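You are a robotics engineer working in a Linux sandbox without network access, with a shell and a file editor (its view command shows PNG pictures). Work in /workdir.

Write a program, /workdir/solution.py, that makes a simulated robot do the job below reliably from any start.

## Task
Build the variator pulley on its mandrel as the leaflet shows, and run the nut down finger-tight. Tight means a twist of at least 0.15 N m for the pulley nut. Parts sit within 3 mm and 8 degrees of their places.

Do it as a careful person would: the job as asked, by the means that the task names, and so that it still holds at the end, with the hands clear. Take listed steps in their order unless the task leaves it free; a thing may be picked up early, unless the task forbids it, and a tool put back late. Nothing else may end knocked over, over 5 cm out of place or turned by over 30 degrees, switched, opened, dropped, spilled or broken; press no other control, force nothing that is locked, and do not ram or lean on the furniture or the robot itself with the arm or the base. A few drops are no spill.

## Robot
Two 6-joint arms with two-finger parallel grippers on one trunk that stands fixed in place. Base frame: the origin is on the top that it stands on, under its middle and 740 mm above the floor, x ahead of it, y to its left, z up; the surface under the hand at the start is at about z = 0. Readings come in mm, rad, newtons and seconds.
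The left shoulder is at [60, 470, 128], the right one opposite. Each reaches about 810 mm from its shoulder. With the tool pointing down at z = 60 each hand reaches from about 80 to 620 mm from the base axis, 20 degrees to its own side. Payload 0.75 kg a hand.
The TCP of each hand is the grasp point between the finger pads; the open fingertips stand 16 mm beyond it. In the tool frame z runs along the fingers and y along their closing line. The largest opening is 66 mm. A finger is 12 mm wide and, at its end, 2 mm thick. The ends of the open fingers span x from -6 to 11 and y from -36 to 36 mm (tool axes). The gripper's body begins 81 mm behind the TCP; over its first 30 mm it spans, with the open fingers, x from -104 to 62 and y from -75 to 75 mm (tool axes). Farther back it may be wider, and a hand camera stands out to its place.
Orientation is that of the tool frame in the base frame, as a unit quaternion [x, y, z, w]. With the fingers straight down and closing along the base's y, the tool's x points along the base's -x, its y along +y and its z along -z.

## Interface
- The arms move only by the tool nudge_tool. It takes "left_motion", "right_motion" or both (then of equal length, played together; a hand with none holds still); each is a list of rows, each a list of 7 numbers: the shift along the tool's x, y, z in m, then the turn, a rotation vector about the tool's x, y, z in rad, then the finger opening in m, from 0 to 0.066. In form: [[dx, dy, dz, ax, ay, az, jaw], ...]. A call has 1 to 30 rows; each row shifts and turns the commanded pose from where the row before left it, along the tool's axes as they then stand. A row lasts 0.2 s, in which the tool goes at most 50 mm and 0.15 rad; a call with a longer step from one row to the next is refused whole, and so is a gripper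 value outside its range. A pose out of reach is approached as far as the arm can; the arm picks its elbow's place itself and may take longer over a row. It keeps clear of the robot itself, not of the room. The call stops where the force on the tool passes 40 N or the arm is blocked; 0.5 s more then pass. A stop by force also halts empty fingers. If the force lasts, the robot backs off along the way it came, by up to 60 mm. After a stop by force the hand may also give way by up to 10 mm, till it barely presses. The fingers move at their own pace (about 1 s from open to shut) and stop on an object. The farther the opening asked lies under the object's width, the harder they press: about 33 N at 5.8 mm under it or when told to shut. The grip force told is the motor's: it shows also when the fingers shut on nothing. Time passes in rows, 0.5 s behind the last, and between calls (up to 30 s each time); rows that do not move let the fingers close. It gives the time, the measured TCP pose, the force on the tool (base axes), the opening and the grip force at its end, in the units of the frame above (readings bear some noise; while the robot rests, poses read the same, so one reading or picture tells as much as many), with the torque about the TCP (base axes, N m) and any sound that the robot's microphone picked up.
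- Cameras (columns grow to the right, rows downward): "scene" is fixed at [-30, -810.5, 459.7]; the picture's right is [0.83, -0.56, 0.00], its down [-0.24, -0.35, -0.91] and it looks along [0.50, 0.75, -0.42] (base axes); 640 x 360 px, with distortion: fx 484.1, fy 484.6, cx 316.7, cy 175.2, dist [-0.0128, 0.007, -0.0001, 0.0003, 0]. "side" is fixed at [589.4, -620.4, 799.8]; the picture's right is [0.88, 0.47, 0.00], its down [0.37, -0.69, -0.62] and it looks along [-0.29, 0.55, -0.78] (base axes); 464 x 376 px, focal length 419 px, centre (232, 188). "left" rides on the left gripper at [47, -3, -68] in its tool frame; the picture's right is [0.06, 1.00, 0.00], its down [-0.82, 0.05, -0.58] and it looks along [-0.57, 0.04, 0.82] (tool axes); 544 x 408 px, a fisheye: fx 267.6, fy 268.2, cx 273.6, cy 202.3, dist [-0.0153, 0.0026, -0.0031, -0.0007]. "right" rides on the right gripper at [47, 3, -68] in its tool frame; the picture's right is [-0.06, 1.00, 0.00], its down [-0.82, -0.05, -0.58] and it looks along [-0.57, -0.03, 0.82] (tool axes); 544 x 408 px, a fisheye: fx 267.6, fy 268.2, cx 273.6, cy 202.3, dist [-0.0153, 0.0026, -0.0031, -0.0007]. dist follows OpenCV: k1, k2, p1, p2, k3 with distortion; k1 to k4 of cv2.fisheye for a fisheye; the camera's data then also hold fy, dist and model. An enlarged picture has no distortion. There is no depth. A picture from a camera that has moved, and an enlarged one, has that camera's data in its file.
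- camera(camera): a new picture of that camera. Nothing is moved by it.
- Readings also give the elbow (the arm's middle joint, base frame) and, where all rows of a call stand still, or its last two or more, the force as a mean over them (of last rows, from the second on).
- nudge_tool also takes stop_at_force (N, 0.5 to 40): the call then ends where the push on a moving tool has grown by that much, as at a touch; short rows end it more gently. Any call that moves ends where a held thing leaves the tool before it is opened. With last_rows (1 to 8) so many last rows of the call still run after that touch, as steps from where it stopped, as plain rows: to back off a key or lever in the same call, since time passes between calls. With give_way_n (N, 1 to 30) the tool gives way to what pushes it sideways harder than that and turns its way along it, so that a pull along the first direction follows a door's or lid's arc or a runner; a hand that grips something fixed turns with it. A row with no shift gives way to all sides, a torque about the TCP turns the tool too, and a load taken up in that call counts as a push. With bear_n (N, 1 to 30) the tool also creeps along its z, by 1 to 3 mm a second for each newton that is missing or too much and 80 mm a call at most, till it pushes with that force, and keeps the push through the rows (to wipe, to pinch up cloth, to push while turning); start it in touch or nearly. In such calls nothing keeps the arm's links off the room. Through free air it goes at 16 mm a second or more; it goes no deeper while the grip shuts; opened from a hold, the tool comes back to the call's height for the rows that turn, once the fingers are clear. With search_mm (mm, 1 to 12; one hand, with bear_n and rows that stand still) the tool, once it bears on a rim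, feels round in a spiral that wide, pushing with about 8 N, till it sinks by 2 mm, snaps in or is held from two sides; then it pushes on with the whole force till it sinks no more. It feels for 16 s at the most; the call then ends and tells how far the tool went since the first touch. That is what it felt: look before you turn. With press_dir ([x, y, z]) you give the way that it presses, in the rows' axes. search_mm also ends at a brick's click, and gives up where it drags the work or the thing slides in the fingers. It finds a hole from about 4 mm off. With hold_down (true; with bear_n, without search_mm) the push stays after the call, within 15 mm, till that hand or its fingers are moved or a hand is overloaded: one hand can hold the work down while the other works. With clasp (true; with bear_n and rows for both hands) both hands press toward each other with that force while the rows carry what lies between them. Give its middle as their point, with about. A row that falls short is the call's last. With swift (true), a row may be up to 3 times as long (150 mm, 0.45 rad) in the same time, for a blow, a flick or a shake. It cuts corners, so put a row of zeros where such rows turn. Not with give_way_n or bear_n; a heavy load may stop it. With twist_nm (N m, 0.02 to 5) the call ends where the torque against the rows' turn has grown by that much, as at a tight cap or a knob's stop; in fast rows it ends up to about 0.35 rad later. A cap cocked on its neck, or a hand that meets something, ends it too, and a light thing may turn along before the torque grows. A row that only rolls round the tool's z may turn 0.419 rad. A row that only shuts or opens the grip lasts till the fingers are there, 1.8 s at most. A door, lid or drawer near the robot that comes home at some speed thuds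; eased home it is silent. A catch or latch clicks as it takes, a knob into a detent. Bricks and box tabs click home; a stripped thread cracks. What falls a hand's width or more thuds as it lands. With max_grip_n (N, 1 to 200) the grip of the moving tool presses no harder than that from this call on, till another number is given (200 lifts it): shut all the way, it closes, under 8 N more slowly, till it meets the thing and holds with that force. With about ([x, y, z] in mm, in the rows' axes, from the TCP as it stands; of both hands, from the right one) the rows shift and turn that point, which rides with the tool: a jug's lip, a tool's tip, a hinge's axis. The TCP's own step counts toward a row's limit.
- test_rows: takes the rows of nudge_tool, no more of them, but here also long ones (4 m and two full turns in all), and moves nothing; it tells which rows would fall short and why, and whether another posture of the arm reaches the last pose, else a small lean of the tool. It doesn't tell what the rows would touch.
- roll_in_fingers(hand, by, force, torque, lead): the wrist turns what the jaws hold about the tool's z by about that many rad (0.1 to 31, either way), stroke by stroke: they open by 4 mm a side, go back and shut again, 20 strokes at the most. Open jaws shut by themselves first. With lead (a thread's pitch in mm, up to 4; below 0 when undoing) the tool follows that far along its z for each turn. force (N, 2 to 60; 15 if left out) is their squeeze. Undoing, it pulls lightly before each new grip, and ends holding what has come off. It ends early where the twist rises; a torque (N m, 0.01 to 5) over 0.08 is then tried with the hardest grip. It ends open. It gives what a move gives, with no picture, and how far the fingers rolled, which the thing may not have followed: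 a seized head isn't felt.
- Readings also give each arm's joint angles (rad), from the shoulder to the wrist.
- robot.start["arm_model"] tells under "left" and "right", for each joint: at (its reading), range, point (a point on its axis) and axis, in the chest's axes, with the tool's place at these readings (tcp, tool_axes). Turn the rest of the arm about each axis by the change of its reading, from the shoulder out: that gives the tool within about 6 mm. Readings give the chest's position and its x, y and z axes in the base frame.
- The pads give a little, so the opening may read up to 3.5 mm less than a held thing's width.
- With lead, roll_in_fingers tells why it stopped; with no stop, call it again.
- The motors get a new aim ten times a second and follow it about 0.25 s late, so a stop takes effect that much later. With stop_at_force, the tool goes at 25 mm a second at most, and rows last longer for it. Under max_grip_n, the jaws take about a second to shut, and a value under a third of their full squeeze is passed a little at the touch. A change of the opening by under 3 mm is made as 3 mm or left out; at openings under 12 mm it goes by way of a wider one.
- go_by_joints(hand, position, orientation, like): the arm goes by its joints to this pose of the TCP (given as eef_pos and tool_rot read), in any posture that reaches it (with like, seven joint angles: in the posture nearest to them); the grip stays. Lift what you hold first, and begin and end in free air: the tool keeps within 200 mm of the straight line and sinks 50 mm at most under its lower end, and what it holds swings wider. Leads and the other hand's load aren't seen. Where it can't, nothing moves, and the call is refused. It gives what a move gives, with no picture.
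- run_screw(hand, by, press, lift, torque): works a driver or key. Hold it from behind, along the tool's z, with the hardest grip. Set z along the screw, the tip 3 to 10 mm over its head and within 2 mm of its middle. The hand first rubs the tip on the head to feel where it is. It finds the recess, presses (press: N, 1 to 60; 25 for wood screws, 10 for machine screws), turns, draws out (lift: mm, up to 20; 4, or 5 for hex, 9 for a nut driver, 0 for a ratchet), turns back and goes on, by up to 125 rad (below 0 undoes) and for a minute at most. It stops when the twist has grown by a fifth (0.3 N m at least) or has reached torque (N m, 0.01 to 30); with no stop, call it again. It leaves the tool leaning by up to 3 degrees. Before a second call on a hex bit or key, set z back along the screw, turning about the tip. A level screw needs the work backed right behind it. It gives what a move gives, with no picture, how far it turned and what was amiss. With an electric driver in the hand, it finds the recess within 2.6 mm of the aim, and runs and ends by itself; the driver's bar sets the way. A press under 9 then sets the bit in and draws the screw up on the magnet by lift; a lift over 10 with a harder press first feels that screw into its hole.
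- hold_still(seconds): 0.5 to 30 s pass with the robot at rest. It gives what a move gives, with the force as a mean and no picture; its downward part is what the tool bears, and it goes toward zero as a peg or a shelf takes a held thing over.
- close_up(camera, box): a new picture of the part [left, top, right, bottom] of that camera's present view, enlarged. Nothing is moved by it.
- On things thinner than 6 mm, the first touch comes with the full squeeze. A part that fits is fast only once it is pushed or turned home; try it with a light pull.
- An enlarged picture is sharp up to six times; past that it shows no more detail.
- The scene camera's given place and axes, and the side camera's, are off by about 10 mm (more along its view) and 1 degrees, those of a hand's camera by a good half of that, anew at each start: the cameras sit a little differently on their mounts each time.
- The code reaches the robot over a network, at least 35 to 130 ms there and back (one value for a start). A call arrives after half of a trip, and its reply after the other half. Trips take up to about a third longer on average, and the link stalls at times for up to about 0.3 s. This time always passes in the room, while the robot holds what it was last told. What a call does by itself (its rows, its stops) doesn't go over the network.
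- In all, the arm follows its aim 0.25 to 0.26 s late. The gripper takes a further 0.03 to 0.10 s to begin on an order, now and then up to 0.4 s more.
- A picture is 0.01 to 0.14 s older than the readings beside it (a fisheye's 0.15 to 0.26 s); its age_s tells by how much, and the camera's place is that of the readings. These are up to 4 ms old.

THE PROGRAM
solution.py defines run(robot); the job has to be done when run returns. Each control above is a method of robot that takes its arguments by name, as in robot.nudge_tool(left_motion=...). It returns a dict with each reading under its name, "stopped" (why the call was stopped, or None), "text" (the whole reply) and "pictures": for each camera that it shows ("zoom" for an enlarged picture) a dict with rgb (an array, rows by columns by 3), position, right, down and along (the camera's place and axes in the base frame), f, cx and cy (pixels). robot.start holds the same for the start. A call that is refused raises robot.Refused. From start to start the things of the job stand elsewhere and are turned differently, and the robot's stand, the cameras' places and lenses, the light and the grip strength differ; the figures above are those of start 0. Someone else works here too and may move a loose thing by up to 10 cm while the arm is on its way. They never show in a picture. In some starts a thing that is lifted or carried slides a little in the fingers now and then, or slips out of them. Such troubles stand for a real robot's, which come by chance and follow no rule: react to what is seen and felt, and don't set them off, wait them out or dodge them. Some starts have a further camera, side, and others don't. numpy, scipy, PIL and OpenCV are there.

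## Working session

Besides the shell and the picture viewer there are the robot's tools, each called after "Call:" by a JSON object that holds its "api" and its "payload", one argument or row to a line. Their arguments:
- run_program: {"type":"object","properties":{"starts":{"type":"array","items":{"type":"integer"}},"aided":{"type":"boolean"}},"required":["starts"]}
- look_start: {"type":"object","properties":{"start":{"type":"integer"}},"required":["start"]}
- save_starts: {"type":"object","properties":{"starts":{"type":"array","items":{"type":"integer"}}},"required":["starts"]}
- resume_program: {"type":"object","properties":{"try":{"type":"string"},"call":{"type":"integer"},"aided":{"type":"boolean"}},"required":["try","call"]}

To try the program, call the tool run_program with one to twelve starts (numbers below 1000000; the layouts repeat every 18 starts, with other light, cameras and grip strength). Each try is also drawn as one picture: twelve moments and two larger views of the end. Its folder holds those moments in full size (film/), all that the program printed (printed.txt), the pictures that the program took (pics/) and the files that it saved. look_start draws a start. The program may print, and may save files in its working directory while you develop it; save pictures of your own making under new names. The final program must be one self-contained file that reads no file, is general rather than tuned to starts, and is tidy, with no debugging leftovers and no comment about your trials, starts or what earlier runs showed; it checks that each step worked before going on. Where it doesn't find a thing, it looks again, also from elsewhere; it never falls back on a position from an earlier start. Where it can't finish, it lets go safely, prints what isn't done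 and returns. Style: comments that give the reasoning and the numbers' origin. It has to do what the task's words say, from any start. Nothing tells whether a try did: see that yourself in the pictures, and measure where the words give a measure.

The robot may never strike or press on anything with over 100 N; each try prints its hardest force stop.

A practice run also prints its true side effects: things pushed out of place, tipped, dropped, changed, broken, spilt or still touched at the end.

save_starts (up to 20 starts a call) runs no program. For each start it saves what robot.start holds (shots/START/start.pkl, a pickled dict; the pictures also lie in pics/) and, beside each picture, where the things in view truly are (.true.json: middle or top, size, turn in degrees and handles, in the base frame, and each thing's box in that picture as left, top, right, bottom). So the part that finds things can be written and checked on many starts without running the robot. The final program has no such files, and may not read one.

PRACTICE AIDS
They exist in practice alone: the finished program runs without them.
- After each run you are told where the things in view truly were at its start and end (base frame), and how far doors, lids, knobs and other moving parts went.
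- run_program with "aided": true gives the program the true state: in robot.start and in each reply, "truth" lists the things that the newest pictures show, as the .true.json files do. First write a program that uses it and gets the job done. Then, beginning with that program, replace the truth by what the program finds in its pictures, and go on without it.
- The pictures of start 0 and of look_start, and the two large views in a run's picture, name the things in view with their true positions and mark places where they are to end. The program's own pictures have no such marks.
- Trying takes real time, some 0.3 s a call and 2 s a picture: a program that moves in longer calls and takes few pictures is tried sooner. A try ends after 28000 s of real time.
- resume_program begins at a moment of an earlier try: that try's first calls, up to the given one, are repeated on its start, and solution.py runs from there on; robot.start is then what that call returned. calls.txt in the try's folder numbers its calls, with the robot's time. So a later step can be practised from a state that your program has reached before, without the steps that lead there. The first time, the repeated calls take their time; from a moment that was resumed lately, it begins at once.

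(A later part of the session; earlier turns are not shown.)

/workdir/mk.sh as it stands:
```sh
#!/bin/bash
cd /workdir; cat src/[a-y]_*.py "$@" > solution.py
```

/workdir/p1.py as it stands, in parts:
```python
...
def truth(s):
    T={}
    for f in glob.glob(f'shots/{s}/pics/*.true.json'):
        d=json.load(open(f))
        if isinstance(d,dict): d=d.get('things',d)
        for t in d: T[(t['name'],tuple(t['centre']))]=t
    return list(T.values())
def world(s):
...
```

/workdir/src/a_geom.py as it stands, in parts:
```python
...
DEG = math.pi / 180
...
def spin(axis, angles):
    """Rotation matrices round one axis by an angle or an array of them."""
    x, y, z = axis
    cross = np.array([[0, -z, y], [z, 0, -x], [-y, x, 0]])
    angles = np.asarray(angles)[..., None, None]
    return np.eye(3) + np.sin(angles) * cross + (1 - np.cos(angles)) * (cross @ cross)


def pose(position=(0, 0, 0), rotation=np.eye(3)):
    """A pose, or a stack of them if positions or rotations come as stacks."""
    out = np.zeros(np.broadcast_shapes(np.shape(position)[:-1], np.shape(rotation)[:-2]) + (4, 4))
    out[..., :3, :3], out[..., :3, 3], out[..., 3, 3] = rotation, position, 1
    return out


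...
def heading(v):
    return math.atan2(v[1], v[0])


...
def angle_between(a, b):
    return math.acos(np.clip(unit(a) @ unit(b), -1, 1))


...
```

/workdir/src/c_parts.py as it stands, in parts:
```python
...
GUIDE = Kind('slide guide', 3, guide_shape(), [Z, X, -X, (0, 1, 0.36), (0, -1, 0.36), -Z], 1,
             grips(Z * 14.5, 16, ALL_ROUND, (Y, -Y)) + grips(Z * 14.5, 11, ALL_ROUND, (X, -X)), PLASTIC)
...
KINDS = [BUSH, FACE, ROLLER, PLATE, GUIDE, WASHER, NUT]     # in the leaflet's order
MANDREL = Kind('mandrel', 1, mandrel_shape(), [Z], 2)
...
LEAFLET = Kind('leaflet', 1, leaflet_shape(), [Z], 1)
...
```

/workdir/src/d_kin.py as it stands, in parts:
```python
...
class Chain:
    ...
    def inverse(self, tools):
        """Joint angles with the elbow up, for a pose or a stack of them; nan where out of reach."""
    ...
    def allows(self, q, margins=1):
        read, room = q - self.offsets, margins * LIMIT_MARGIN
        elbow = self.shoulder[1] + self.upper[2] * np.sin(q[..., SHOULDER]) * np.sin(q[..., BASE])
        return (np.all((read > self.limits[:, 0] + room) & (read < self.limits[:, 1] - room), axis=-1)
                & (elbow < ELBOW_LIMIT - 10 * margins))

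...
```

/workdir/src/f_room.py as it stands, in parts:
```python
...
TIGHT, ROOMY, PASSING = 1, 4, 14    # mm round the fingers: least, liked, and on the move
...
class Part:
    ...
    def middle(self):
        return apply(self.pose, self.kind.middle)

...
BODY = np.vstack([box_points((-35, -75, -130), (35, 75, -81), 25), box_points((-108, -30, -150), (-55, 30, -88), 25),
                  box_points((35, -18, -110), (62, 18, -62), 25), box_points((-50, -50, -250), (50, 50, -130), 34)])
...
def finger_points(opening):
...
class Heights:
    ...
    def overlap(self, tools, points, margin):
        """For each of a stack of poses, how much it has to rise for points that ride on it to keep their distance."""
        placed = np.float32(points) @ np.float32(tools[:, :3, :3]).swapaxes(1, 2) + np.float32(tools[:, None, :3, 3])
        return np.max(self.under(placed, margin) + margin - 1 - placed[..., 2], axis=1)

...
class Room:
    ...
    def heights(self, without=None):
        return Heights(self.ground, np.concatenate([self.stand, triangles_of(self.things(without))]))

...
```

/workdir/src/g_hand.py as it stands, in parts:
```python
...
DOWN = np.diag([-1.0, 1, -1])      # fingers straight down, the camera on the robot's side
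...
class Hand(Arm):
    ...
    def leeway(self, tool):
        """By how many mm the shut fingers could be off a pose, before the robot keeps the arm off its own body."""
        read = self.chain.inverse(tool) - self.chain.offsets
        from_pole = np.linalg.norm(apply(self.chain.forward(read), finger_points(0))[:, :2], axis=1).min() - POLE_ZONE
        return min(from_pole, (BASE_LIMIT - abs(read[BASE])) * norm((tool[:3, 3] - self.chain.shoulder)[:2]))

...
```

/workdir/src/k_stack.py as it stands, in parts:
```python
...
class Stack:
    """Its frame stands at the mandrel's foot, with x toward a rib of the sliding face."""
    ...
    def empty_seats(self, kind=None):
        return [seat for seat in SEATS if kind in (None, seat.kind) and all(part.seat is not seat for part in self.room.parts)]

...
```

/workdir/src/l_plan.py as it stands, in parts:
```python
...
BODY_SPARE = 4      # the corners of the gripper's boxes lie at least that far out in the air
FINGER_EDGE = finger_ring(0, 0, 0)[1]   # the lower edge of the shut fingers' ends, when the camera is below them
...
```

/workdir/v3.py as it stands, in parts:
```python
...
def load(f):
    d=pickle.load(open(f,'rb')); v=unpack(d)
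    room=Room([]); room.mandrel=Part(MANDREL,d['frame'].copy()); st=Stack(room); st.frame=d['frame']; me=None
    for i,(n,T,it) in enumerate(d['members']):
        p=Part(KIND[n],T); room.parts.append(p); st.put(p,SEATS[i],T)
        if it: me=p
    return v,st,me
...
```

```bash
cd /workdir; cat src/n_job.py; cat p1.py
```

```text
# --------------------------------------------------------------------------
# The job.
# --------------------------------------------------------------------------

ATTEMPTS = 16       # at one seat; setting a part down on the way, and looking for it, count as one each
MISSES = 2          # with one grip, before the part is set down to be taken anew
STROKES = 36        # at the nut, which needs about a dozen


class GivenUp(Exception):
    """Nothing is left to try."""


class Job:
    def __init__(self, robot):
        self.hands = [Hand(robot, 'left'), Hand(robot, 'right')]
        self.room = Room([hand.chain for hand in self.hands])
        for hand, other in zip(self.hands, self.hands[::-1]):
            hand.room, hand.other = self.room, other
        self.lookout, self.stack = Lookout(self.hands, self.room), None
        self.last_seen = None       # where a part went missing
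        self.misses = 0             # how often the part in the hand has failed to go in
        self.turns_left = 3         # of the whole pulley, back to how the leaflet draws it

    def run(self):
        self.lookout.survey()
        self.stack = Stack(self.room)
        say('survey', self.hands[0].reply['t'], [(p.kind.name, p.middle) for p in self.room.parts], self.room.mandrel.pose[:3, 3], [h.chain.offsets / DEG for h in self.hands])  # DBG
        pickle.dump(dict(ground=cv2.imencode('.png', np.uint16(self.room.ground * 10))[1], things=[(p.kind.name, p.pose) for p in self.room.things()], offsets=[h.chain.offsets for h in self.hands]), open('room.pkl', 'wb'))  # DBG
        runner, attempts = NutRunner(self.hands, self.stack), collections.Counter()
        while runner.stage:
            seat = next(iter(self.stack.empty_seats()), None)
            attempts[seat] += 1
            if attempts[seat] > (ATTEMPTS if seat else STROKES):
                raise GivenUp(f'the {seat.kind.name} could not be built in' if seat else 'the nut could not be tightened')
            try:
                if seat:
                    self.advance(seat)
                else:
                    runner.stage()
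            except Setback as setback:
                print(f'{(seat.kind if seat else NUT).name}: {setback}')
                say('SETBACK', setback)  # DBG
                self.recover()
        print(f'The pulley is built, and the nut is down and tight with about {runner.twist:.2f} N m.')
        say('DONE', round(runner.twist, 2), round(runner.gap, 2))  # DBG

    def advance(self, seat):
        """Do the next thing that a seat needs."""
        hand = next((hand for hand in self.hands if hand.load), None)
        if hand:
            self.deliver(hand, seat)
        elif self.last_seen is not None or not self.room.loose(seat.kind):
            self.search(seat.kind)
        elif seat.kind is WASHER and abs(self.stack.askew) > MOST_ASKEW and self.turns_left:
            self.turns_left -= 1
            self.turn_back()
        elif (pick := self.choose(seat)).cost < np.inf:
            self.deliver(self.take(pick), seat)
        else:
            self.draw_in(pick.plan)

    def recover(self):
        """Take note of a part that has left the fingers, and lift the hands clear."""
        for hand in self.hands:
            if not hand.parked:
                hand.resynchronise()
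                if hand.load and hand.set_fingers(0) < 1:
                    self.abandon(hand)
                with contextlib.suppress(Setback):
                    hand.move(raised(hand.tool, np.clip(170 - hand.tool[2, 3], 10, 50)))

    def withdraw(self):
        """Put down what is still held, and take the hands away from the work."""
        for hand in sorted(self.hands, key=lambda hand: not hand.load):
            for attempt in range(6):
                try:
                    if hand.load and attempt < 3:
                        self.set_down(hand, self.plan(hand.load).any_stop(hand))
                    elif hand.load:
                        corners = apply(hand.hold, hand.load.kind.corners)
                        self.let_down(hand, raised(hand.tool, self.room.heights(hand.load).overlap(hand.tool[None], corners, TIGHT)[0]))
                    hand.park()
                    break
                except Setback:
                    self.recover()

    def lose(self, part, place):
        self.room.parts.remove(part)
        self.last_seen = place

    def abandon(self, hand):
        """Open the hand, and count its part as missing."""
        self.lose(hand.load, hand.tool[:3, 3])
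        hand.set_fingers(max(hand.load.kind.widths[hand.grip], hand.read('grip_width')) + 2 * SNUG)
        hand.load = None

    def search(self, kind):
        """Look for a missing part: first round the place where it was last, then everywhere."""
        near, self.last_seen = self.last_seen, None
        say('search', kind.name, near)  # DBG
        if near is not None:
            if self.stack.distance(near) < 70:
                self.search_stack(kind)
            self.lookout.search_round(kind, near)
        for y in (220, 140, 320):
            if kind in self.lookout.missing() and not self.room.loose(kind):
                self.lookout.sweep(self.lookout.chart_table(y))
                self.search_stack(kind)
        if kind in self.lookout.missing() and not self.room.loose(kind):
            raise GivenUp(f'no {kind.name} was found')

    def search_stack(self, kind):
        """A part that is lost over the pulley may have fallen into a seat, or lie on top."""
        stack, sides = self.stack, []
        for slant in (10, 35):
            if kind in self.lookout.missing():
                with contextlib.suppress(Setback):
                    view = stack.look(self.lookout.visit(stack.middle, 190, slant, sides))
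                    sides.append(unit(stack.middle - view.eye))
                    if not stack.adopt(view, kind):
                        self.lookout.find_on(view, kind, stack.perches(kind))

    def plan(self, part):
        seat = self.stack.empty_seats(part.kind)[0]
        return Plan(self.hands, self.room, part, self.stack.frame @ seat.pose, seat.entry)

    def hemmed_in(self, seat):
        """A part beside the mandrel that is easier to move away now than to reach once this seat is filled."""
        for part in self.room.parts if seat.kind is FACE else ():
            if part.kind is not FACE and not part.seat and self.stack.distance(part.middle) < CROWDED:
                self.room.parts.append(Part(seat.kind, self.stack.frame @ seat.pose))
                later = self.plan(part).first_grip(True).cost
                self.room.parts.pop()
                if self.plan(part).first_grip(True).cost < later - 2 * STOP_COST:
                    return [part]
        return []

    def choose(self, seat):
        """The part to fetch for a seat, and how: straight if one can be, else by way of the table."""
        parts = self.room.loose(seat.kind)
        in_the_way = [part for part in parts if self.stack.distance(part.middle) < 56]
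        plans = [self.plan(part) for part in in_the_way or self.hemmed_in(seat) or parts]
        picks = [plan.first_grip(False) for plan in plans]
        if min(pick.cost for pick in picks) > STOP_COST:
            for plan in plans[1:]:
                plan.stops = plans[0].stops     # they differ only in the little room that each part takes
            picks += [plan.first_grip(True) for plan in plans]
        if min(pick.cost for pick in picks) > 3 * STOP_COST:
            picks += [plan.first_grip(True, skew) for plan in plans for skew in SKEWS]
        pick = min(picks, key=lambda pick: pick.cost)
        say('choose', pick.plan.kind.name, round(pick.cost, 1), pick.hand.side, pick.grip, 'skew', rotvec(pick.skew.turn) / DEG, pick.plan.part.middle, max(h.reply['t'] for h in self.hands))  # DBG
        return pick

    def draw_in(self, plan):
        """Draw a part that no grip reaches along the table, under the tips of the shut fingers."""
        self.lose(plan.part, plan.part.middle)      # whatever comes of it, the part needs a new look
        hand, tool, shift = plan.rake()
        say('rake', hand.side, plan.part.middle, 'at', apply(tool, FINGER_EDGE), 'lean', angle_between(tool[:3, 2], -Z) / DEG, 'az', heading(tool[:, 2]) / DEG, shift, hand.chain.inverse(tool) - hand.chain.offsets, hand.leeway(tool))  # DBG
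        hand.set_fingers(0)
        hand.travel(pose(0.2 * shift + Z * HOVER) @ tool)
        hand.creep(raised(tool, 4), 1)
        hand.sink(tool, 5)
        hand.rub(tool, np.linspace(0, 1, 25)[1:, None] * shift, push=7)
        hand.rise(2 * HOVER)

    def take(self, pick):
        _, plan, hand, placement, grip, skew = pick
        part, kind, width = plan.part, plan.kind, plan.kind.widths[grip]
        approach = kind.grips[grip] @ skew.turn
        tool = placement @ approach
        roomy = plan.heights.hand_overlap(tool[None], width + skew.wider + kind.spare, TIGHT, skew.leeway)[0] <= SLACK
        hand.opening = width + skew.wider + (kind.spare if roomy else SNUG)
        hand.failures.append(tool)      # until it has worked
        hand.travel(raised(tool, HOVER + kind.radius))
        view = hand.look(part.middle, kind.radius + 14)
        near = [thing for thing in self.room.things(part) if norm(thing.middle - part.middle) < thing.kind.radius + 70]
        fit = best_fits(view, kind, [turned(Z * a * DEG, part.middle) @ placement for a in (0, -8, 8)],
                        [12, 12, 3, 3, 3, 8], 12, triangles_of(near), keep=2)[0]
        part.pose = kind.equivalent(fit.pose, placement)
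        shift, turn = kind.mismatch(part.pose, placement)
        say('  hover', round(fit.match, 2), round(fit.support), difference(part.pose, placement) / [1, 1, 1, DEG, DEG, DEG])  # DBG
        keep('hover', view, [(kind.shape, fit.pose)])  # DBG
        say('  colour', round(view.coloured(kind, fit.pose, triangles_of(near)), 2))  # DBG
        if fit.match < 0.55 or shift > 8 or turn > 12 or not shows_colour(view, kind, fit.pose, triangles_of(near)):
            self.lose(part, apply(placement, kind.middle))
            raise Setback('it is not as it was')
        hand.close_on(part.pose @ approach, width, skew.wider)
        hand.load, hand.hold, hand.grip, self.misses = part, inv(hand.tool) @ part.pose, grip, 0
        hand.hold[1, 3] = inv(approach)[1, 3]       # the fingers centre it between them
        try:
            hand.move(raised(hand.tool, 30))
        except Setback:     # it has slipped out, or the fingers have caught what it lies on
            self.abandon(hand)
            raise
        if not skew.wider or hand.read('grip_width') < width:
            hand.hold = skew.turn @ hand.hold       # and as a rule they turn it square, once it hangs free
        else:
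            self.misses = MISSES
        hand.failures.pop()
        hand.inspect_load()
        return hand

    def deliver(self, hand, seat):
        """Take the held part to its seat, or to the table if it needs another grip or its turn hasn't come."""
        goal, final = self.plan(hand.load).destination(hand, self.misses >= MISSES or hand.load.kind is not seat.kind)
        say('deliver', hand.side, final, goal[:3, 3], 'lean %.0f' % (angle_between((goal @ inv(hand.hold))[:3, 2], -Z) / DEG))  # DBG
        hand.failures.append(goal @ inv(hand.hold))
        self.misses += 1
        if final:
            self.build_in(hand, seat, inv(self.stack.frame) @ goal)
        else:
            self.set_down(hand, goal)
        hand.failures.pop()

    def let_go(self, hand, placement, rise):
        part, hand.load = hand.load, None
        part.pose = placement
        hand.set_fingers(hand.read('grip_width') + SNUG + 2.5)      # the pads give 1.5 mm of that
        hand.rise(rise)

    def set_down(self, hand, goal):
        hand.travel(raised(goal @ inv(hand.hold), HOVER))
        if hand.inspect_load():
            tool = goal @ inv(hand.hold)
            hand.creep(raised(tool, 3), 1.5)
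            if hand.sink(tool, 4.5) > 4:
                raise Setback('something is in the way')
            self.let_go(hand, goal, HOVER)
        else:
            self.let_down(hand, goal @ inv(hand.hold))

    def let_down(self, hand, tool):
        """However a part lies in the fingers, it is safe to let go of once it touches."""
        hand.sink(tool, 15)
        self.abandon(hand)
        hand.rise(2 * HOVER)

    def look_past_load(self, hand, hover, height):
        """Find the stack from as near a pose as the held part allows."""
        tip = apply(self.stack.frame, hexagon(9, TIP_Z))
        back, aside = unit(np.cross(Z, hover[:3, 1])), unit(hover[:3, 1] * (1, 1, 0))
        shifts = [back * b + aside * a for b in (0, -12, 12, -24, 24) for a in (0, -40, 40, -70, 70, -100, 100)]
        tools = pose(np.array(shifts)) @ hover
        free = hand.chain.allows(np.array([hand.chain.reaching(tool) for tool in tools]), 2)
        heights = self.room.heights(hand.load)
        free &= heights.hand_overlap(tools, hand.read('grip_width'), 2 * ROOMY) <= 0
        free &= heights.overlap(tools, apply(hand.hold, hand.load.kind.corners), 2 * ROOMY) <= 0
        cost = [norm(shift) - 150 * hand.would_see(hand.chain.forward(hand.chain.reaching(tool)), tip) + 300 * (not ok)
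                for shift, tool, ok in zip(shifts, tools, free)]
        hand.travel(tools[np.argmin(cost)])
        self.stack.locate(self.stack.look(hand), height, apply(hand.tool @ hand.hold, hand.load.kind.shape.triangles))

    def build_in(self, hand, seat, placement):
        """Lower the held part into its seat, where it is to lie like that in the stack's frame."""
        part, stack = hand.load, self.stack
        foot = apply(placement, part.kind.corners)[:, 2].min()
        clear = TIP_Z + 16 - foot

        def seated():
            return stack.frame @ placement @ inv(hand.hold)

        self.look_past_load(hand, raised(seated(), clear), foot + seat.entry)
        hand.move(raised(seated(), clear))
        if not hand.inspect_load():
            raise Setback('it cannot be made out in the fingers')
        tool = seated()
        hand.creep(raised(tool, seat.entry + 2), 0.5)
        left = hand.sink(tool, 3)
        for size in (2, 3, 4):      # a part that stands on an edge is rubbed about till it finds its opening
            if left > 2.2:
                # A guide is only moved toward its rib, which stops it over the notch; sideways it would drag the plate round.
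                outward = (stack.frame @ placement)[:3, 0]
                hand.rub(tool, [size * math.sin(a) * -outward if part.kind is GUIDE else polar(size, a)
                                for a in np.arange(1, 9) * 45 * DEG] + [np.zeros(3)])
                left = hand.sink(tool, 3)
        if left > 2.2:
            hand.move(raised(tool, clear))
            raise Setback(f'it stuck {left:.0f} mm above its seat')
        self.let_go(hand, stack.frame @ placement, max(TIP_Z + 30 - hand.tool[2, 3], 30))
        stack.put(part, seat, placement)
        self.verify(hand, part)

    def turn_back(self):
        """The pulley spins freely, and each part that goes in nudges it round. Turn it back by the plate's hub."""
        stack, plate = self.stack, self.room.built(PLATE)[0]
        _, _, hand, placement, grip, _ = Plan(self.hands, self.room, plate, plate.pose, 0).first_grip(False)
        on_hub = inv(stack.frame) @ placement @ PLATE.grips[grip]
        hand.opening = PLATE.widths[grip] + PLATE.spare
        hand.travel(raised(stack.frame @ on_hub, 2 * HOVER))
        stack.locate(stack.look(hand), WASHER_Z)
        say('turn back', round(stack.askew / DEG, 1))  # DBG
        with hand.gripping(stack.frame @ on_hub, PLATE.widths[grip]):
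            hand.move(turned(-Z * stack.askew, stack.middle) @ hand.tool)
        hand.rise(2 * HOVER)
        stack.locate(stack.look(hand), WASHER_Z)
        say('turned back', round(stack.askew / DEG, 1))  # DBG

    def verify(self, hand, part):
        """See that a part is in its seat: from where the hand is, and if that isn't clear, from two other sides."""
        sides = []
        for attempt in range(3):
            with contextlib.suppress(Setback):
                if attempt:
                    hand = self.lookout.visit(part.middle, 170, 25, sides)
                sides.append(unit(part.middle - hand.camera[:3, 3]))
                if self.stack.confirms(self.stack.look(hand), part):
                    return
        self.lose(part, part.middle)
        raise Setback('it is not in its seat')


def run(robot):
    job = Job(robot)
    try:
        job.run()
    except (GivenUp, Setback, robot.Refused) as reason:
        left = collections.Counter(seat.kind.name for seat in (job.stack.empty_seats() if job.stack else SEATS))
        print(f'Not done: {reason}. Still to do:', *(f'{n} x {name},' for name, n in left.items()), 'tightening the nut.')
        say('NOT DONE', reason)  # DBG
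    job.withdraw()
    pickle.dump(ARMLOG, open('arm.pkl', 'wb'))  # DBG
from dev import *
import time,sys
NAME={'steel bush':BUSH,'sliding pulley face':FACE,'ramp plate':PLATE,'roller weight':ROLLER,'slide guide':GUIDE,'thick washer':WASHER,'pulley nut':NUT}
class H: pass
def truth(s):
    T={}
    for f in glob.glob(f'shots/{s}/pics/*.true.json'):
        d=json.load(open(f))
        if isinstance(d,dict): d=d.get('things',d)
        for t in d: T[(t['name'],tuple(t['centre']))]=t
    return list(T.values())
def world(s):
    st=pickle.load(open(f'shots/{s}/start.pkl','rb')); hands=[]
    for side in('left','right'):
        h=H(); h.side=side; h.chain=Chain(st,side); h.failures=[]; h.parked=False; hands.append(h)
    room=Room([h.chain for h in hands]); T=truth(s)
    R=np.array([t['centre'] for t in T if t['name']=='roller weight']); c=np.array([np.median(R[:,0]),R[:,1].mean(),0])
    c=np.round((c-(10,-15,0))/50)*50+(10,-15,0) if s!=0 else np.array([310,-315,0.]); c[0]=(np.round((np.mean(R[:,0])-10)/50))*50+10; m=c+(80,205,0); room.mandrel=Part(MANDREL,upright(m))
    def rect(x0,x1,y0,y1,z): room.ground[int(x0-CORNER[0]):int(x1-CORNER[0]),int(y0-CORNER[1]):int(y1-CORNER[1])]=z
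    rect(c[0]-45,c[0]+45,c[1]-78,c[1]+78,8); room.add_tray(upright(m+(27.5,-220,0))); rect(m[0]-65,m[0]+65,m[1]-75,m[1]+75,9.6); rect(620,840,-690,690,600)
    for t in T:
        p=np.array(t['centre'],float); g=p*(1,1,0)+Z*t['foot_top_z'][0]
        if t['name']=='leaflet': room.leaflet=Part(LEAFLET,upright(p*(1,1,0),(t['yaw']+90)*DEG)@pose(-X*96)); continue
        k=NAME[t['name']]
        if k is ROLLER: P=pose(p,spin(Z,AX)@spin(Y,-90*DEG))
        elif t['tilt'] in(90,180): 
            P=k.resting(-Z if t['tilt']==180 else X,g,7)[0]; P=turned(Z*(t['yaw']+90)*DEG,p)@P
        else: P=upright(g,t['yaw']*DEG)
        room.parts.append(Part(k,P))
    return hands,room
AX=0
if __name__=='__main__':
  for s in map(int,sys.argv[1:]):
    hands,room=world(s); stack=Stack(room); out=[]; t0=time.time(); tm=0
    for seat in SEATS:
        o=seat.kind.name.split()[-1]+':'
        for n in range(5):
            t1=time.time()
            plans=[Plan(hands,room,p,stack.frame@seat.pose,seat.entry) for p in room.loose(seat.kind)]
            G=[p.first_grip(False) for p in plans]
            if min(g[0] for g in G)>STOP_COST: plans=plans[:1] if n==0 else [p for p in plans if p.part is last]; G=[p.first_grip(True) for p in plans]
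            if min(g[0] for g in G)>3*STOP_COST: G+=[p.first_grip(True,k) for p in plans for k in SKEWS]
            cost,plan,h,P,g,sk=min(G,key=lambda g:g[0]); last=plan.part; o+='~%.0f'%sk.cost if sk.cost else ''
            if cost==np.inf: o+=' INF'; room.parts.remove(last); break
            k=seat.kind; h.hold=inv(k.grips[g]); h.grip=g; lean=lambda P:'%.0f'%(angle_between((P@k.grips[g])[:3,2],-Z)/DEG)
            D,fin=plan.destination(h,False); o+=f' {h.side[0]}{cost:.0f}[{lean(P)}>{lean(D)}]'; tm=max(tm,time.time()-t1)
            if fin: stack.put(last,seat,seat.pose); break
            last.pose=D; o+='(%.0f,%.0f)'%tuple(D[:2,3])
        out.append(o)
    print(s,'%.0fs/%.0f'%(time.time()-t0,tm),'  '.join(out),flush=True)
```

```bash
cd /workdir; ls shots/7/pics; ls states; OMP_NUM_THREADS=1 python3 - <<'E'
import sys; sys.path.insert(0,'/workdir')
from p1 import *
for t in truth(7): print(t['name'],t['centre'],t['yaw'],t['tilt'],t.get('size'))
E
cat src/c_parts.py | sed -n 1,272p
```

```text
000_left.json
000_left.png
000_left.true.json
000_right.json
000_right.png
000_right.true.json
000_scene.json
000_scene.png
000_scene.true.json
000_side.json
000_side.png
000_side.true.json
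229_-83_346_2676_2736_-144_1_1044.pkl
232_-79_358_2676_2736_-339_-310_811.pkl
292_-100_323_2676_2736_-108_-120_1025.pkl
294_-94_323_2676_2736_-144_-47_1034.pkl
steel bush [332.0, 207.0, 17.0] -57.0 0 [20.0, 20.0, 33.0]
sliding pulley face [208.0, 309.0, 19.0] 175.0 0 [108.0, 108.0, 38.0]
ramp plate [377.0, 472.0, 5.0] 92.0 0 [87.0, 87.0, 10.0]
roller weight [141.0, -70.0, 17.0] -90.0 90 [18.0, 18.0, 14.0]
roller weight [141.0, -115.0, 17.0] -90.0 90 [18.0, 18.0, 14.0]
roller weight [141.0, -160.0, 17.0] -90.0 90 [18.0, 18.0, 14.0]
roller weight [179.0, -70.0, 17.0] -90.0 90 [18.0, 18.0, 14.0]
roller weight [179.0, -115.0, 17.0] -90.0 90 [18.0, 18.0, 14.0]
roller weight [179.0, -160.0, 17.0] -90.0 90 [18.0, 18.0, 14.0]
slide guide [106.0, 79.0, 10.0] 28.0 0 [11.0, 16.0, 20.0]
slide guide [346.0, -212.0, 10.0] 96.0 0 [11.0, 16.0, 20.0]
slide guide [-45.0, -60.0, 10.0] 108.0 0 [11.0, 16.0, 20.0]
thick washer [267.0, -194.0, 18.0] -90.0 0 [30.0, 29.0, 3.0]
pulley nut [327.0, -40.0, 7.0] -60.0 0 [25.0, 24.0, 14.0]
leaflet [471.0, 30.0, 133.0] -89.0 0 [420.0, 193.0, 265.0]


# --------------------------------------------------------------------------
# The things, as measured from enlarged pictures. A part has z along its axis
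# (or up, as it is built in) and its origin at the middle of its foot.
# --------------------------------------------------------------------------

SEAT_Z = 44.4          # top of the fixed face's cone, on which the bush stands
TIP_Z = 101.9          # end of the mandrel's thread
BUSH_HEIGHT = 33.0
PLATE_HEIGHT = 10.6
WASHER_HEIGHT = 3.0
TRAY_Z, BAR_Y = 8.0, -64.0     # a tray's thickness; the place of the bar across the narrow one
RIB_TOP = 38.0         # above the sliding face's foot, like its rim
TIP = pose((3.3, 0, 16), rot(Y * 4.05 * DEG))   # middle of the fingers' ends, and their lean, in the tool


def post_shape():
    """The round part of the mandrel: the fixed face, the shaft and its thread."""
    shape = Shape().lathe([(0, 29.3), (56, 29.3), (56, 32.2), (40, 36.2), (6.85, SEAT_Z)], 32)
    shape.lathe([(6.85, SEAT_Z), (6.85, 86.6), (5.95, 87.6), (5.95, 100.4), (4.9, TIP_Z), (0, TIP_Z)], 16)
    shape.circle(56, 32.2, 2.5).circle(56, 29.3, 5).circle(6.85, SEAT_Z).circle(4.9, TIP_Z, 0.6)
    return shape.flanks(6.85, 46, 86).flanks(5.95, 89, 100, 0.7)


def bolt_shape(z):
    return Shape().block(hexagon(4.2, z), hexagon(4.2, z + 3.5)).outline(hexagon(4.2, z + 3.5), 1.4)


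def mandrel_shape():
    """The whole mandrel. Its blue base has edges only, because parts may stand on it."""
    shape = post_shape()
    for sx, sy in itertools.product((-1, 1), repeat=2):
        shape.add(bolt_shape(10), upright((sx * 53, sy * 63, 0), 90 * DEG))
    for side in (-1, 1):
        shape.line((side * 64.6, -62, 9.3), (side * 64.6, 62, 9.3), 3)
        shape.line((-52, side * 74.8, 9.3), (52, side * 74.8, 9.3), 3)
    return shape


def bush_shape():
    h = BUSH_HEIGHT
    shape = Shape().lathe([(7.05, 0), (9.2, 0), (10, 0.9), (10, h - 0.9), (9.2, h), (7.05, h), (7.05, 0)])
    for rim, end in ((0.9, 0), (h - 0.9, h)):
        shape.circle(10, rim, 0.7).circle(9.2, end, 0.7).circle(7.05, end, 0.5)
    return shape.flanks(10, 1, h - 1, 0.5)


def face_shape():
    """The sliding face, with a rib on x and the roller channels at 30, 90, ... degrees."""
    shape = Shape().lathe([(14, 0), (56, 10), (56, 12.6), (48, 12.6), (48, RIB_TOP), (44.6, RIB_TOP),
                           (44.6, 18.2), (17.6, 12)], 36)
    shape.lathe([(17.6, 12), (17.6, 24.2), (14, 24.2), (14, 31.2), (11.2, 31.2), (10.16, 30.2), (10.16, 0), (14, 0)])
    shape.circle(56, 12.6, 3).circle(48, RIB_TOP, 2).circle(44.6, RIB_TOP, 2)
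    shape.circle(14, 31.2).circle(11.2, 31.2).circle(17.6, 24.2, 2).circle(14, 24.2, 2)

    def wedge(channel, z):
        half = (43.3 - 2 * channel) * math.tan(30 * DEG)
        return np.array([(2 * channel, 0, z), (43.3, -half, z), (43.3, half, z)])

    wall = Shape().block(wedge(7.62, 12), wedge(7.62, 21.2)).block(wedge(8.62, 21.2), wedge(8.62, 22.2))
    point, left, right = wedge(8.62, 22.2)
    wall.line(point, left, 1.5).line(point, right, 1.5)
    rib = Shape().box((36.4, -2, 22.2), (44.6, 2, 36.1))
    rib.block(rectangle(36.4, 44.6, -2, 2, 36.1), rectangle(36.4, 44.6, -1.07, 1.07, RIB_TOP))
    rib.line((36.4, -1.07, RIB_TOP), (36.4, 1.07, RIB_TOP), 0.4)
    for side in (-1, 1):
        rib.line((36.4, side * 2, 36.1), (44.6, side * 2, 36.1), 0.7)
        rib.line((36.4, side * 1.07, RIB_TOP), (44.6, side * 1.07, RIB_TOP), 0.7)
        rib.line((36.4, side * 2, 22.2), (36.4, side * 2, 36.1), 0.7)
    for i in range(6):
        shape.add(wall, turned(Z * i * 60 * DEG))
    for i in range(3):
        shape.add(rib, turned(Z * i * 120 * DEG))
    return shape


def plate_shape():
    """The ramp plate, with a notch on x."""
    radius, thick, half, bottom = 43.7, 2.5, 5.73, 31.2
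    gap, mouth = math.asin(half / radius), math.sqrt(radius ** 2 - half ** 2)
    sector = np.array([polar(radius, a) for a in np.linspace(gap, 120 * DEG - gap, 10)]
                      + [polar(9, 90 * DEG - 9.5 * DEG), polar(9, 30 * DEG + 9.5 * DEG)])
    third = Shape().block(sector, sector + Z * thick).box((7.15, -half, 0), (bottom, half, thick))
    third.circle(radius, thick, 1.5, gap, 120 * DEG - gap).circle(radius, 0, 3, gap, 120 * DEG - gap)
    for z in (0, thick):
        third.line((bottom, -half, z), (bottom, half, z), 0.7)
        for side in (-1, 1):
            third.line((bottom, side * half, z), (mouth, side * half, z), 0.7)
    pad = Shape().box((17.5, -5.1, thick), (38.7, 5.1, 3.9)).outline(rectangle(17.5, 38.7, -5.1, 5.1, 3.9), 3)
    shape = Shape().lathe([(12, 0), (12, PLATE_HEIGHT), (7.15, PLATE_HEIGHT), (7.15, 0)])
    for i in range(3):
        shape.add(third, turned(Z * i * 120 * DEG))
    for i in range(6):
        shape.add(pad, turned(Z * (30 + i * 60) * DEG))
    return shape.circle(12, PLATE_HEIGHT, 0.7).circle(7.15, PLATE_HEIGHT, 0.5).circle(12, thick)


def roller_shape():
    """A roller, with its origin in its middle."""
    shape = Shape().lathe([(0, -7), (8.2, -7), (9, -6.2), (9, 6.2), (8.2, 7), (0, 7)], 20).flanks(9, -6, 6, 0.35)
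    for end in (-1, 1):
        shape.circle(9, end * 6.2, 0.7).circle(8.2, end * 7, 0.7).circle(6.6, end * 7.1).circle(3, end * 7.1)
    return shape


def guide_shape():
    """A slide guide: a head 11 x 16 on two legs, with the slot for the rib open toward x."""
    shape = Shape().box((-5.5, -8, 13), (5.5, 8, 20)).box((-5.5, -8, 10), (-1.5, 8, 13))
    shape.box((-5.5, -5.1, 1.9), (-1.5, 5.1, 10)).box((-5.5, -4.1, 0), (-1.5, 4.1, 1.9))
    shape.outline(rectangle(-5.5, 5.5, -8, 8, 20), 0.5)
    edges = [((-5.5, -4.1, 0), (-5.5, 4.1, 0)), ((-1.5, -8, 20), (-1.5, 8, 20))]     # a seam shows on its top
    for s in (-1, 1):
        shape.box((-1.5, s * 2.28, 10), (5.5, s * 8, 13)).box((-1.5, s * 2.28, 1.9), (5.5, s * 5.1, 10))
        edges += [((-5.5, s * 8, 10), (5.5, s * 8, 10)), ((-5.5, s * 4.1, 0), (5.5, s * 4.1, 0)),
                  ((5.5, s * 2.28, 1.9), (5.5, s * 2.28, 13)), ((5.5, s * 2.28, 13), (5.5, 0, 13))]
        for x in (-5.5, 5.5):
            edges += [((x, s * 8, 10), (x, s * 8, 20)), ((x, s * 8, 10), (x, s * 5.1, 10)),
                      ((x, s * 5.1, 10), (x, s * 5.1, 1.9)), ((x, s * 5.1, 1.9), (x, s * 4.1, 0))]
    for a, b in edges:
        shape.line(a, b, 0.5)
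    return shape


def washer_shape():
    h = WASHER_HEIGHT
    shape = Shape().lathe([(6.35, 0.45), (6.8, 0), (15, 0), (15, h), (6.8, h), (6.35, h - 0.45), (6.35, 0.45)])
    for side, bore in ((0, 0.45), (h, h - 0.45)):
        shape.circle(15, side, 0.6).circle(6.8, side, 1.5).circle(6.35, bore, 0.6)
    return shape


def nut_shape():
    """The flange nut, with corners on x and flats 19 mm apart across y."""
    shape = Shape().lathe([(6.14, 14), (6.14, 0), (12.5, 0), (12.5, 2.1), (9.5, 2.1)])
    shape.block(hexagon(10.95, 2.1), hexagon(10.95, 13.9)).outline(hexagon(10.6, 14), 0.5)
    for corner in hexagon(10.95, 0):
        shape.line(corner + Z * 2.1, corner + Z * 13.5, 0.7)
    shape.outline(hexagon(10.95, 2.1)).circle(12.5, 2.1, 0.7).circle(12.5, 0, 0.7)
    return shape.circle(6.14, 14, 0.5).circle(6.14, 0, 0.5)


def tray_shape():
    """The narrow tray: a board with three pockets, and a bar with a peg that is meant for the washer."""
    shape = Shape()
    boxes = [((-25, -107.5, 0), (25, 107.5, TRAY_Z), 3), ((-16, BAR_Y - 4, TRAY_Z), (16, BAR_Y + 4, 16), 1)]
    for y in (-14, 28, 70):
        boxes.append(((-8.8, y - 9.3, TRAY_Z), (8.8, y + 9.3, 12.3), 1))
        shape.outline(rectangle(-6.35, 6.35, y - 6.85, y + 6.85, 12.3))
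    for low, high, step in boxes:
        shape.box(low, high)
        for z in (low[2], high[2]):
            shape.outline(rectangle(low[0], high[0], low[1], high[1], z), step)
    for side in (-1, 1):
        shape.add(bolt_shape(TRAY_Z), upright((side * 18, -side * 100.5, 0), 90 * DEG))
    return shape.add(Shape().lathe([(5.2, 16), (5.2, 18.4), (0, 18.4)]).circle(5.2, 18.4), pose(Y * BAR_Y))


def leaflet_shape():
    """The leaflet: an A3 sheet that leans back on a prop, with its origin in the middle of its foot."""
    shape = Shape()
    for low in np.arange(0, 1, 0.04):
        shape.block(rectangle(145 * low + 0.5, 193, -211, 211, 267 * low),
                    rectangle(145 * (low + 0.04) + 0.5, 193, -211, 211, 267 * (low + 0.04)))
    return shape.outline(np.array([(0, -211, 0), (0, 211, 0), (145, 211, 267), (145, -211, 267)]), 6)


def finger_ring(opening, side, back):
    """Corners of a finger's cross-section so far behind its end. The pads part a little toward the hand."""
    half, inner = 5.05 + 0.28 * back, opening / 2 - 0.14 + 0.1 * back
    return apply(TIP, rectangle(-half, half, side * inner, side * (inner + 1.6 + 0.354 * back), -back))


def fingers_shape(opening):
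    shape = Shape()
    for side in (-1, 1):
        end, middle = finger_ring(opening, side, 0), finger_ring(opening, side, 45)
        shape.block(end, finger_ring(opening, side, 70)).outline(end, 0.4)
        for a, b in zip(end, middle):
            shape.line(a, b)
        window = finger_ring(opening, side, 17.7)[:2].mean(axis=0)   # point of the opening in the pad
        for share in (0.285, 0.715):
            shape.line(window, middle[0] + (middle[1] - middle[0]) * share)
    return shape


def grips(point, width, tilts, closings=(Y,), deeper=0.0, floor=-np.inf):
    """Tool poses in a part's frame, each with the width that it holds.

    The fingers come from the part's top, tilted by so many degrees round the closing line.
    Their ends meet the point, or go a little deeper, but keep their corners above the floor.
    """
    turns = [spin(closing, tilt * DEG) @ np.column_stack([np.cross(closing, -Z), closing, -Z])
             for closing in closings for tilt in tilts]
    tools = [pose(point, turn) @ pose(Z * deeper - TIP[:3, 3]) for turn in turns]
    return [(raised(tool, max(floor - apply(tool, finger_ring(width, 1, 0))[:, 2].min(), 0)), width) for tool in tools]


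# Pale, warm and bright. Wood is warm by 0.4 and the mandrel's base by -0.45; steel mirrors the table.
METAL = (-0.1, -0.28, -9), (0.28, 0.28, 9)
PLASTIC = (0.03, -0.28, -0.1), (0.28, 0.28, 9)
YELLOW = (-0.3, 0.2, -9), (0.06, 9, 9)
SCARLET = (0.3, 0.5, -9), (9, 9, 9)


class Kind:
    """What is known of one sort of part.

    colour: the least and the most of the tints that it shows.
    rests: the directions in the part that can point up when it lies still; the first is as built in.
    order: in how many turns round its z it looks the same (0 if it is round).
    ends: whether it is the same with its ends swapped.
    steady: how many of the rests, from the first on, it can be set down in.
    final: how many of the holds, from the first on, it can be built in with.
    spare: by how many mm the fingers open wider than it, where they have room.
    """

    def __init__(self, name, count, shape, rests, order, holds=(), colour=METAL, ends=False, steady=None, final=None, spare=8):
        self.name, self.count, self.shape, self.order, self.colour, self.ends = name, count, shape, order, colour, ends
        self.rests, self.steady, self.final, self.spare = unit(rests), steady or len(rests), final or len(holds), spare
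        self.grips, self.widths = np.array([g for g, _ in holds]), np.array([w for _, w in holds])
        self.corners = np.unique(shape.triangles.reshape(-1, 3).round(2), axis=0)
        self.middle = Z * (self.corners[:, 2].min() + self.corners[:, 2].max()) / 2
        self.radius = float(np.linalg.norm(self.corners - self.middle, axis=1).max())
        self.symmetries = upright((0, 0, 0), np.linspace(0, 2 * math.pi, order or 24, endpoint=False))
        if ends:
            self.symmetries = np.concatenate([self.symmetries, self.symmetries @ turned(Y * math.pi, self.middle)])

    def resting(self, up, place, step):
        """The unlike poses, step apart in yaw, with that direction up and the middle over a place on the ground."""
        if abs(up[2]) > 0.999:
            period = 2 * math.pi / self.order if self.order else step
        else:
            period = math.pi if self.ends and not up[2] else 2 * math.pi
        tipped = rot(swing(up, Z)) if up[2] > -0.999 else rot(Y * math.pi)
        height = -((self.corners - self.middle) @ tipped[2]).min()
        turns = spin(Z, np.arange(0, period - 1e-6, step)) @ tipped
        return pose(place + Z * height - turns @ self.middle, turns)

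    def equivalent(self, placement, like):
        """Of the poses that look the same as this one, the one that is turned most like another."""
        same = max(placement @ self.symmetries, key=lambda p: np.sum(p[:3, :3] * like[:3, :3]))
        return same if self.order else pose(same[:3, 3], rot(swing(like[:3, 2], same[:3, 2])) @ like[:3, :3])

    def mismatch(self, a, b):
        """How far apart two poses of such a part are: mm at its middle, and degrees."""
        return norm(apply(a, self.middle) - apply(b, self.middle)), norm(difference(self.equivalent(a, b), b)[3:]) / DEG


ROUND_HUB = [polar(1, i * 15 * DEG) for i in range(8)]     # a third of a turn is all that differs
ALL_ROUND = range(-180, 180, 10)
# The fingers' ends go as deep as they can, since a part may slide in them. On the sliding face
# they open so little that they come to stand on the step round its hub.
BUSH = Kind('steel bush', 1, bush_shape(), [Z, X], 0, grips(Z * 22, 20, range(-56, 57, 7)), ends=True)
FACE = Kind('sliding face', 1, face_shape(), [Z], 3, grips(Z * 24.5, 28, range(-24, 25, 6), ROUND_HUB, floor=24.2), spare=5)
ROLLER = Kind('roller', 6, roller_shape(), [X, Z], 0, colour=SCARLET, ends=True,
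              holds=[(pose(X * 2.5, np.column_stack([-Y, Z, -X])) @ pose(-TIP[:3, 3]), 14)]
              + grips(0 * Z, 18, range(-90, 91, 10), deeper=2), final=1)
PLATE = Kind('ramp plate', 1, plate_shape(), [Z], 3, grips(Z * 4.6, 24, range(-30, 31, 6), ROUND_HUB, floor=3.4))
GUIDE = Kind('slide guide', 3, guide_shape(), [Z, X, -X, (0, 1, 0.36), (0, -1, 0.36), -Z], 1,
             grips(Z * 14.5, 16, ALL_ROUND, (Y, -Y)) + grips(Z * 14.5, 11, ALL_ROUND, (X, -X)), PLASTIC)
WASHER = Kind('washer', 1, washer_shape(), [Z, (0.18, 0, 1)], 0, grips(-0.3 * Z, 30, range(-16, 9, 6), floor=-0.7),
              YELLOW, ends=True, steady=1)
# The nut goes on by its flats. Corners and flange serve to set it upright.
NUT = Kind('nut', 1, nut_shape(), [Z, (0, 1, -0.21), -Z], 6,
           grips(Z * 6.5, 19, (0, -8, 8, -16, 16, -30, 30, -45, 45), floor=4.5) + grips(Z * 8, 21.9, range(-60, 61, 10), (X,))
           + grips(Z * 1, 25, range(120, 241, 10), (X,), deeper=2), final=5)
KINDS = [BUSH, FACE, ROLLER, PLATE, GUIDE, WASHER, NUT]     # in the leaflet's order
MANDREL = Kind('mandrel', 1, mandrel_shape(), [Z], 2)
TRAY = Kind('tray', 1, tray_shape(), [Z], 1)
LEAFLET = Kind('leaflet', 1, leaflet_shape(), [Z], 1)
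POST = post_shape()
```

```bash
cd /workdir; ./mk.sh x1.py; cat dev.py | head -30; cat > /tmp/v7b.py <<'E'
import sys; sys.path.insert(0,'/workdir')
from p1 import *
say=print
import dev; dev.say=print
hands,room=world(7); stack=Stack(room)
for h in hands: h.leeway=Hand.leeway.__get__(h)
K={k.name:k for k in KINDS+[MANDREL,LEAFLET]}
TURNS=np.array([spin(Z, way * DEG) @ spin(Y, -lean * DEG) @ DOWN for way in range(100, 200, 1) for lean in range(30, 88)])
for f in sorted(glob.glob('states/*.pkl')):
    d=pickle.load(open(f,'rb')); hands[1].chain.offsets=d['hands'][1][2]; room.ground=d['ground']; room.mandrel,room.leaflet,*room.parts=[Part(K[n],P) for n,P in d['things']]
    g=[p for p in room.parts if p.middle[0]<0][0]; seat=stack.empty_seats(GUIDE)[0]
    print(f,g.middle,heading(g.pose[:,0])/DEG,hands[1].chain.offsets/DEG)
    H=room.heights(g); hand=hands[1]
    for off in [(0,0),(3,0),(5,-2),(6.5,-2),(3,-4),(0,-4),(5,-5)]:
        point=g.middle*(1,1,0)+(*off,20)
        tools=pose(point,TURNS)@pose(-FINGER_EDGE); n0=len(tools)
        tools=tools[hand.chain.allows(hand.chain.inverse(tools),0)]; n1=len(tools)
        t0=tools
        tools=tools[H.overlap(tools,finger_points(0),ROOMY)<=ROOMY]; n2=len(tools)
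        tools=tools[H.overlap(tools,BODY,TIGHT)<=BODY_SPARE] if len(tools) else tools; n3=len(tools)
        best=max([(hand.leeway(t),round(heading(t[:,2])/DEG),round(angle_between(t[:3,2],-Z)/DEG)) for t in tools],default=None)
        best0=max([(hand.leeway(t),round(heading(t[:,2])/DEG),round(angle_between(t[:3,2],-Z)/DEG)) for t in t0],default=None)
        print('  ',off,n1,n2,n3,best,best0)
E
OMP_NUM_THREADS=1 python3 /tmp/v7b.py
```

```text
import glob,json,pickle,os
for _f in sorted(glob.glob('/workdir/src/[a-y]_*.py')): exec(compile(open(_f).read(),_f,'exec'))
from PIL import Image
np.set_printoptions(precision=2,suppress=True,linewidth=200)
def pic(f):
    d=json.load(open(f[:-4]+'.json')); d['rgb']=np.array(Image.open(f).convert('RGB')); return d
def draw(view,items,scale=1,color=(0,255,255),im=None):
    if im is None: im=cv2.resize(view.rgb,None,fx=scale,fy=scale,interpolation=cv2.INTER_CUBIC)
    for shape,T in items:
        hid=np.concatenate([np.zeros((0,3,3))]+[apply(t,s.triangles) for s,t in items if s is not shape])
        p,t=view.edge_samples(shape,T,hid)
        for u in (view.pixels(p)+.5)*scale-.5:
            cv2.circle(im,(int(round(u[0])),int(round(u[1]))),0 if scale<2 else 1,color,-1)
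    return im
def tile(ims,cols,out):
    h=max(i.shape[0] for i in ims);w=max(i.shape[1] for i in ims);rows=-(-len(ims)//cols)
    M=np.zeros((rows*h,cols*w,3),np.uint8)
    for k,i in enumerate(ims): M[k//cols*h:k//cols*h+i.shape[0],k%cols*w:k%cols*w+i.shape[1]]=i
    Image.fromarray(M).save(out)
def shapefit(make,par,free,views,poses,reaches,group=None,verbose=True):
    """fit shape parameters + one object pose per group of views"""
    par=dict(par); poses=[p.copy() for p in poses]; group=group or list(range(len(views)))
    for reach in reaches:
        sh=make(**par); shs=[]
        for k in free:
            shs.append(make(**{**par,k:par[k]+1e-4}))
        n=len(free)+6*len(poses); H=np.eye(n)*1e-3; g=np.zeros(n); rows=[]
        for v,gi in zip(views,group):
            T=poses[gi]; eye=apply(inv(T),v.eye)
            P,Tn=sh.samples(eye); seen=v.sees(apply(T,P),apply(T,sh.triangles))
states/229_-83_346_2676_2736_-144_1_1044.pkl [-50.06 -60.55  10.59] 107.5265976539707 [ 0.49  0.42 -0.43 -1.04  1.39  2.79]
   (0, 0) 625 260 4 (np.float64(-9.972283777813978), 161, 70) (np.float64(5.2183177362377435), 148, 87)
   (3, 0) 755 332 23 (np.float64(-5.191909069128627), 156, 70) (np.float64(5.802997326236678), 146, 87)
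   (5, -2) 863 436 52 (np.float64(-0.6126228275336416), 153, 70) (np.float64(8.022421630481773), 145, 87)
   (6.5, -2) 924 468 67 (np.float64(0.24637805475188657), 152, 70) (np.float64(8.159824905809955), 144, 87)
   (3, -4) 797 431 42 (np.float64(-0.3433665296638182), 155, 70) (np.float64(9.190208277302716), 147, 87)
   (0, -4) 665 350 15 (np.float64(-3.924510598895125), 159, 70) (np.float64(8.475068012320904), 149, 87)
   (5, -5) 892 512 73 (np.float64(1.5701191560498842), 154, 70) (np.float64(10.430716668058238), 146, 87)
states/232_-79_358_2676_2736_-339_-310_811.pkl [-49.31 -60.74  10.58] 107.30632337685877 [ 0.43  0.38 -0.35 -1.04  1.33  2.64]
   (0, 0) 644 267 5 (np.float64(-8.957366095131576), 160, 70) (np.float64(5.0776632124296555), 148, 87)
   (3, 0) 772 346 26 (np.float64(-4.498537122502668), 155, 70) (np.float64(5.62139607761263), 146, 87)
   (5, -2) 879 449 57 (np.float64(0.09513651835371206), 152, 70) (np.float64(7.849532047531753), 145, 87)
   (6.5, -2) 945 482 73 (np.float64(0.6992070246503559), 151, 70) (np.float64(7.958289095233283), 144, 87)
   (3, -4) 812 448 48 (np.float64(0.3466748249150484), 154, 70) (np.float64(9.01223128295645), 147, 87)
   (0, -4) 682 367 18 (np.float64(-2.9231128573537077), 158, 70) (np.float64(8.336210893916586), 149, 87)
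   (5, -5) 909 535 77 (np.float64(2.0804970055460985), 153, 70) (np.float64(10.260880296558355), 146, 87)
states/292_-100_323_2676_2736_-108_-120_1025.pkl [-51.07 -63.19   9.28] 107.39188379416412 [ 0.67  0.29 -0.23 -1.34  1.34  3.58]
   (0, 0) 662 318 11 (np.float64(-7.5069276776439935), 160, 70) (np.float64(5.955780128606399), 148, 87)
   (3, 0) 793 391 35 (np.float64(-3.2207521940960433), 155, 70) (np.float64(6.60609333742844), 146, 87)
   (5, -2) 896 500 71 (np.float64(0.5536478827722036), 153, 70) (np.float64(8.701942672133299), 145, 87)
   (6.5, -2) 962 548 93 (np.float64(1.1774316386614245), 152, 70) (np.float64(8.81972716577637), 144, 87)
   (3, -4) 828 494 57 (np.float64(0.7968554463340567), 155, 70) (np.float64(9.999547707687356), 147, 87)
   (0, -4) 696 403 23 (np.float64(-1.6460387834264125), 158, 70) (np.float64(9.290051722910079), 149, 87)
   (5, -5) 926 567 88 (np.float64(2.7314652414044005), 154, 70) (np.float64(11.173043229370847), 146, 87)
states/294_-94_323_2676_2736_-144_-47_1034.pkl [-49.16 -60.99  10.91] 107.35644372578248 [ 0.43  0.38 -0.41 -1.1   1.41  2.83]
   (0, 0) 656 279 6 (np.float64(-8.496350342942776), 160, 70) (np.float64(5.458813255725367), 148, 87)
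   (3, 0) 780 353 27 (np.float64(-4.061424235277229), 155, 70) (np.float64(5.988436921401174), 146, 87)
   (5, -2) 886 458 58 (np.float64(0.38899791213502094), 152, 70) (np.float64(8.22515876416044), 145, 87)
   (6.5, -2) 958 495 75 (np.float64(1.0715628647317066), 151, 70) (np.float64(8.30796691076685), 144, 87)
   (3, -4) 821 462 52 (np.float64(0.6275730181404969), 154, 70) (np.float64(9.379815008850656), 147, 87)
   (0, -4) 690 381 21 (np.float64(-2.484510935826769), 158, 70) (np.float64(8.740736421430157), 149, 87)
   (5, -5) 915 541 81 (np.float64(2.3546664583800134), 153, 70) (np.float64(10.642863399383671), 146, 87)
```

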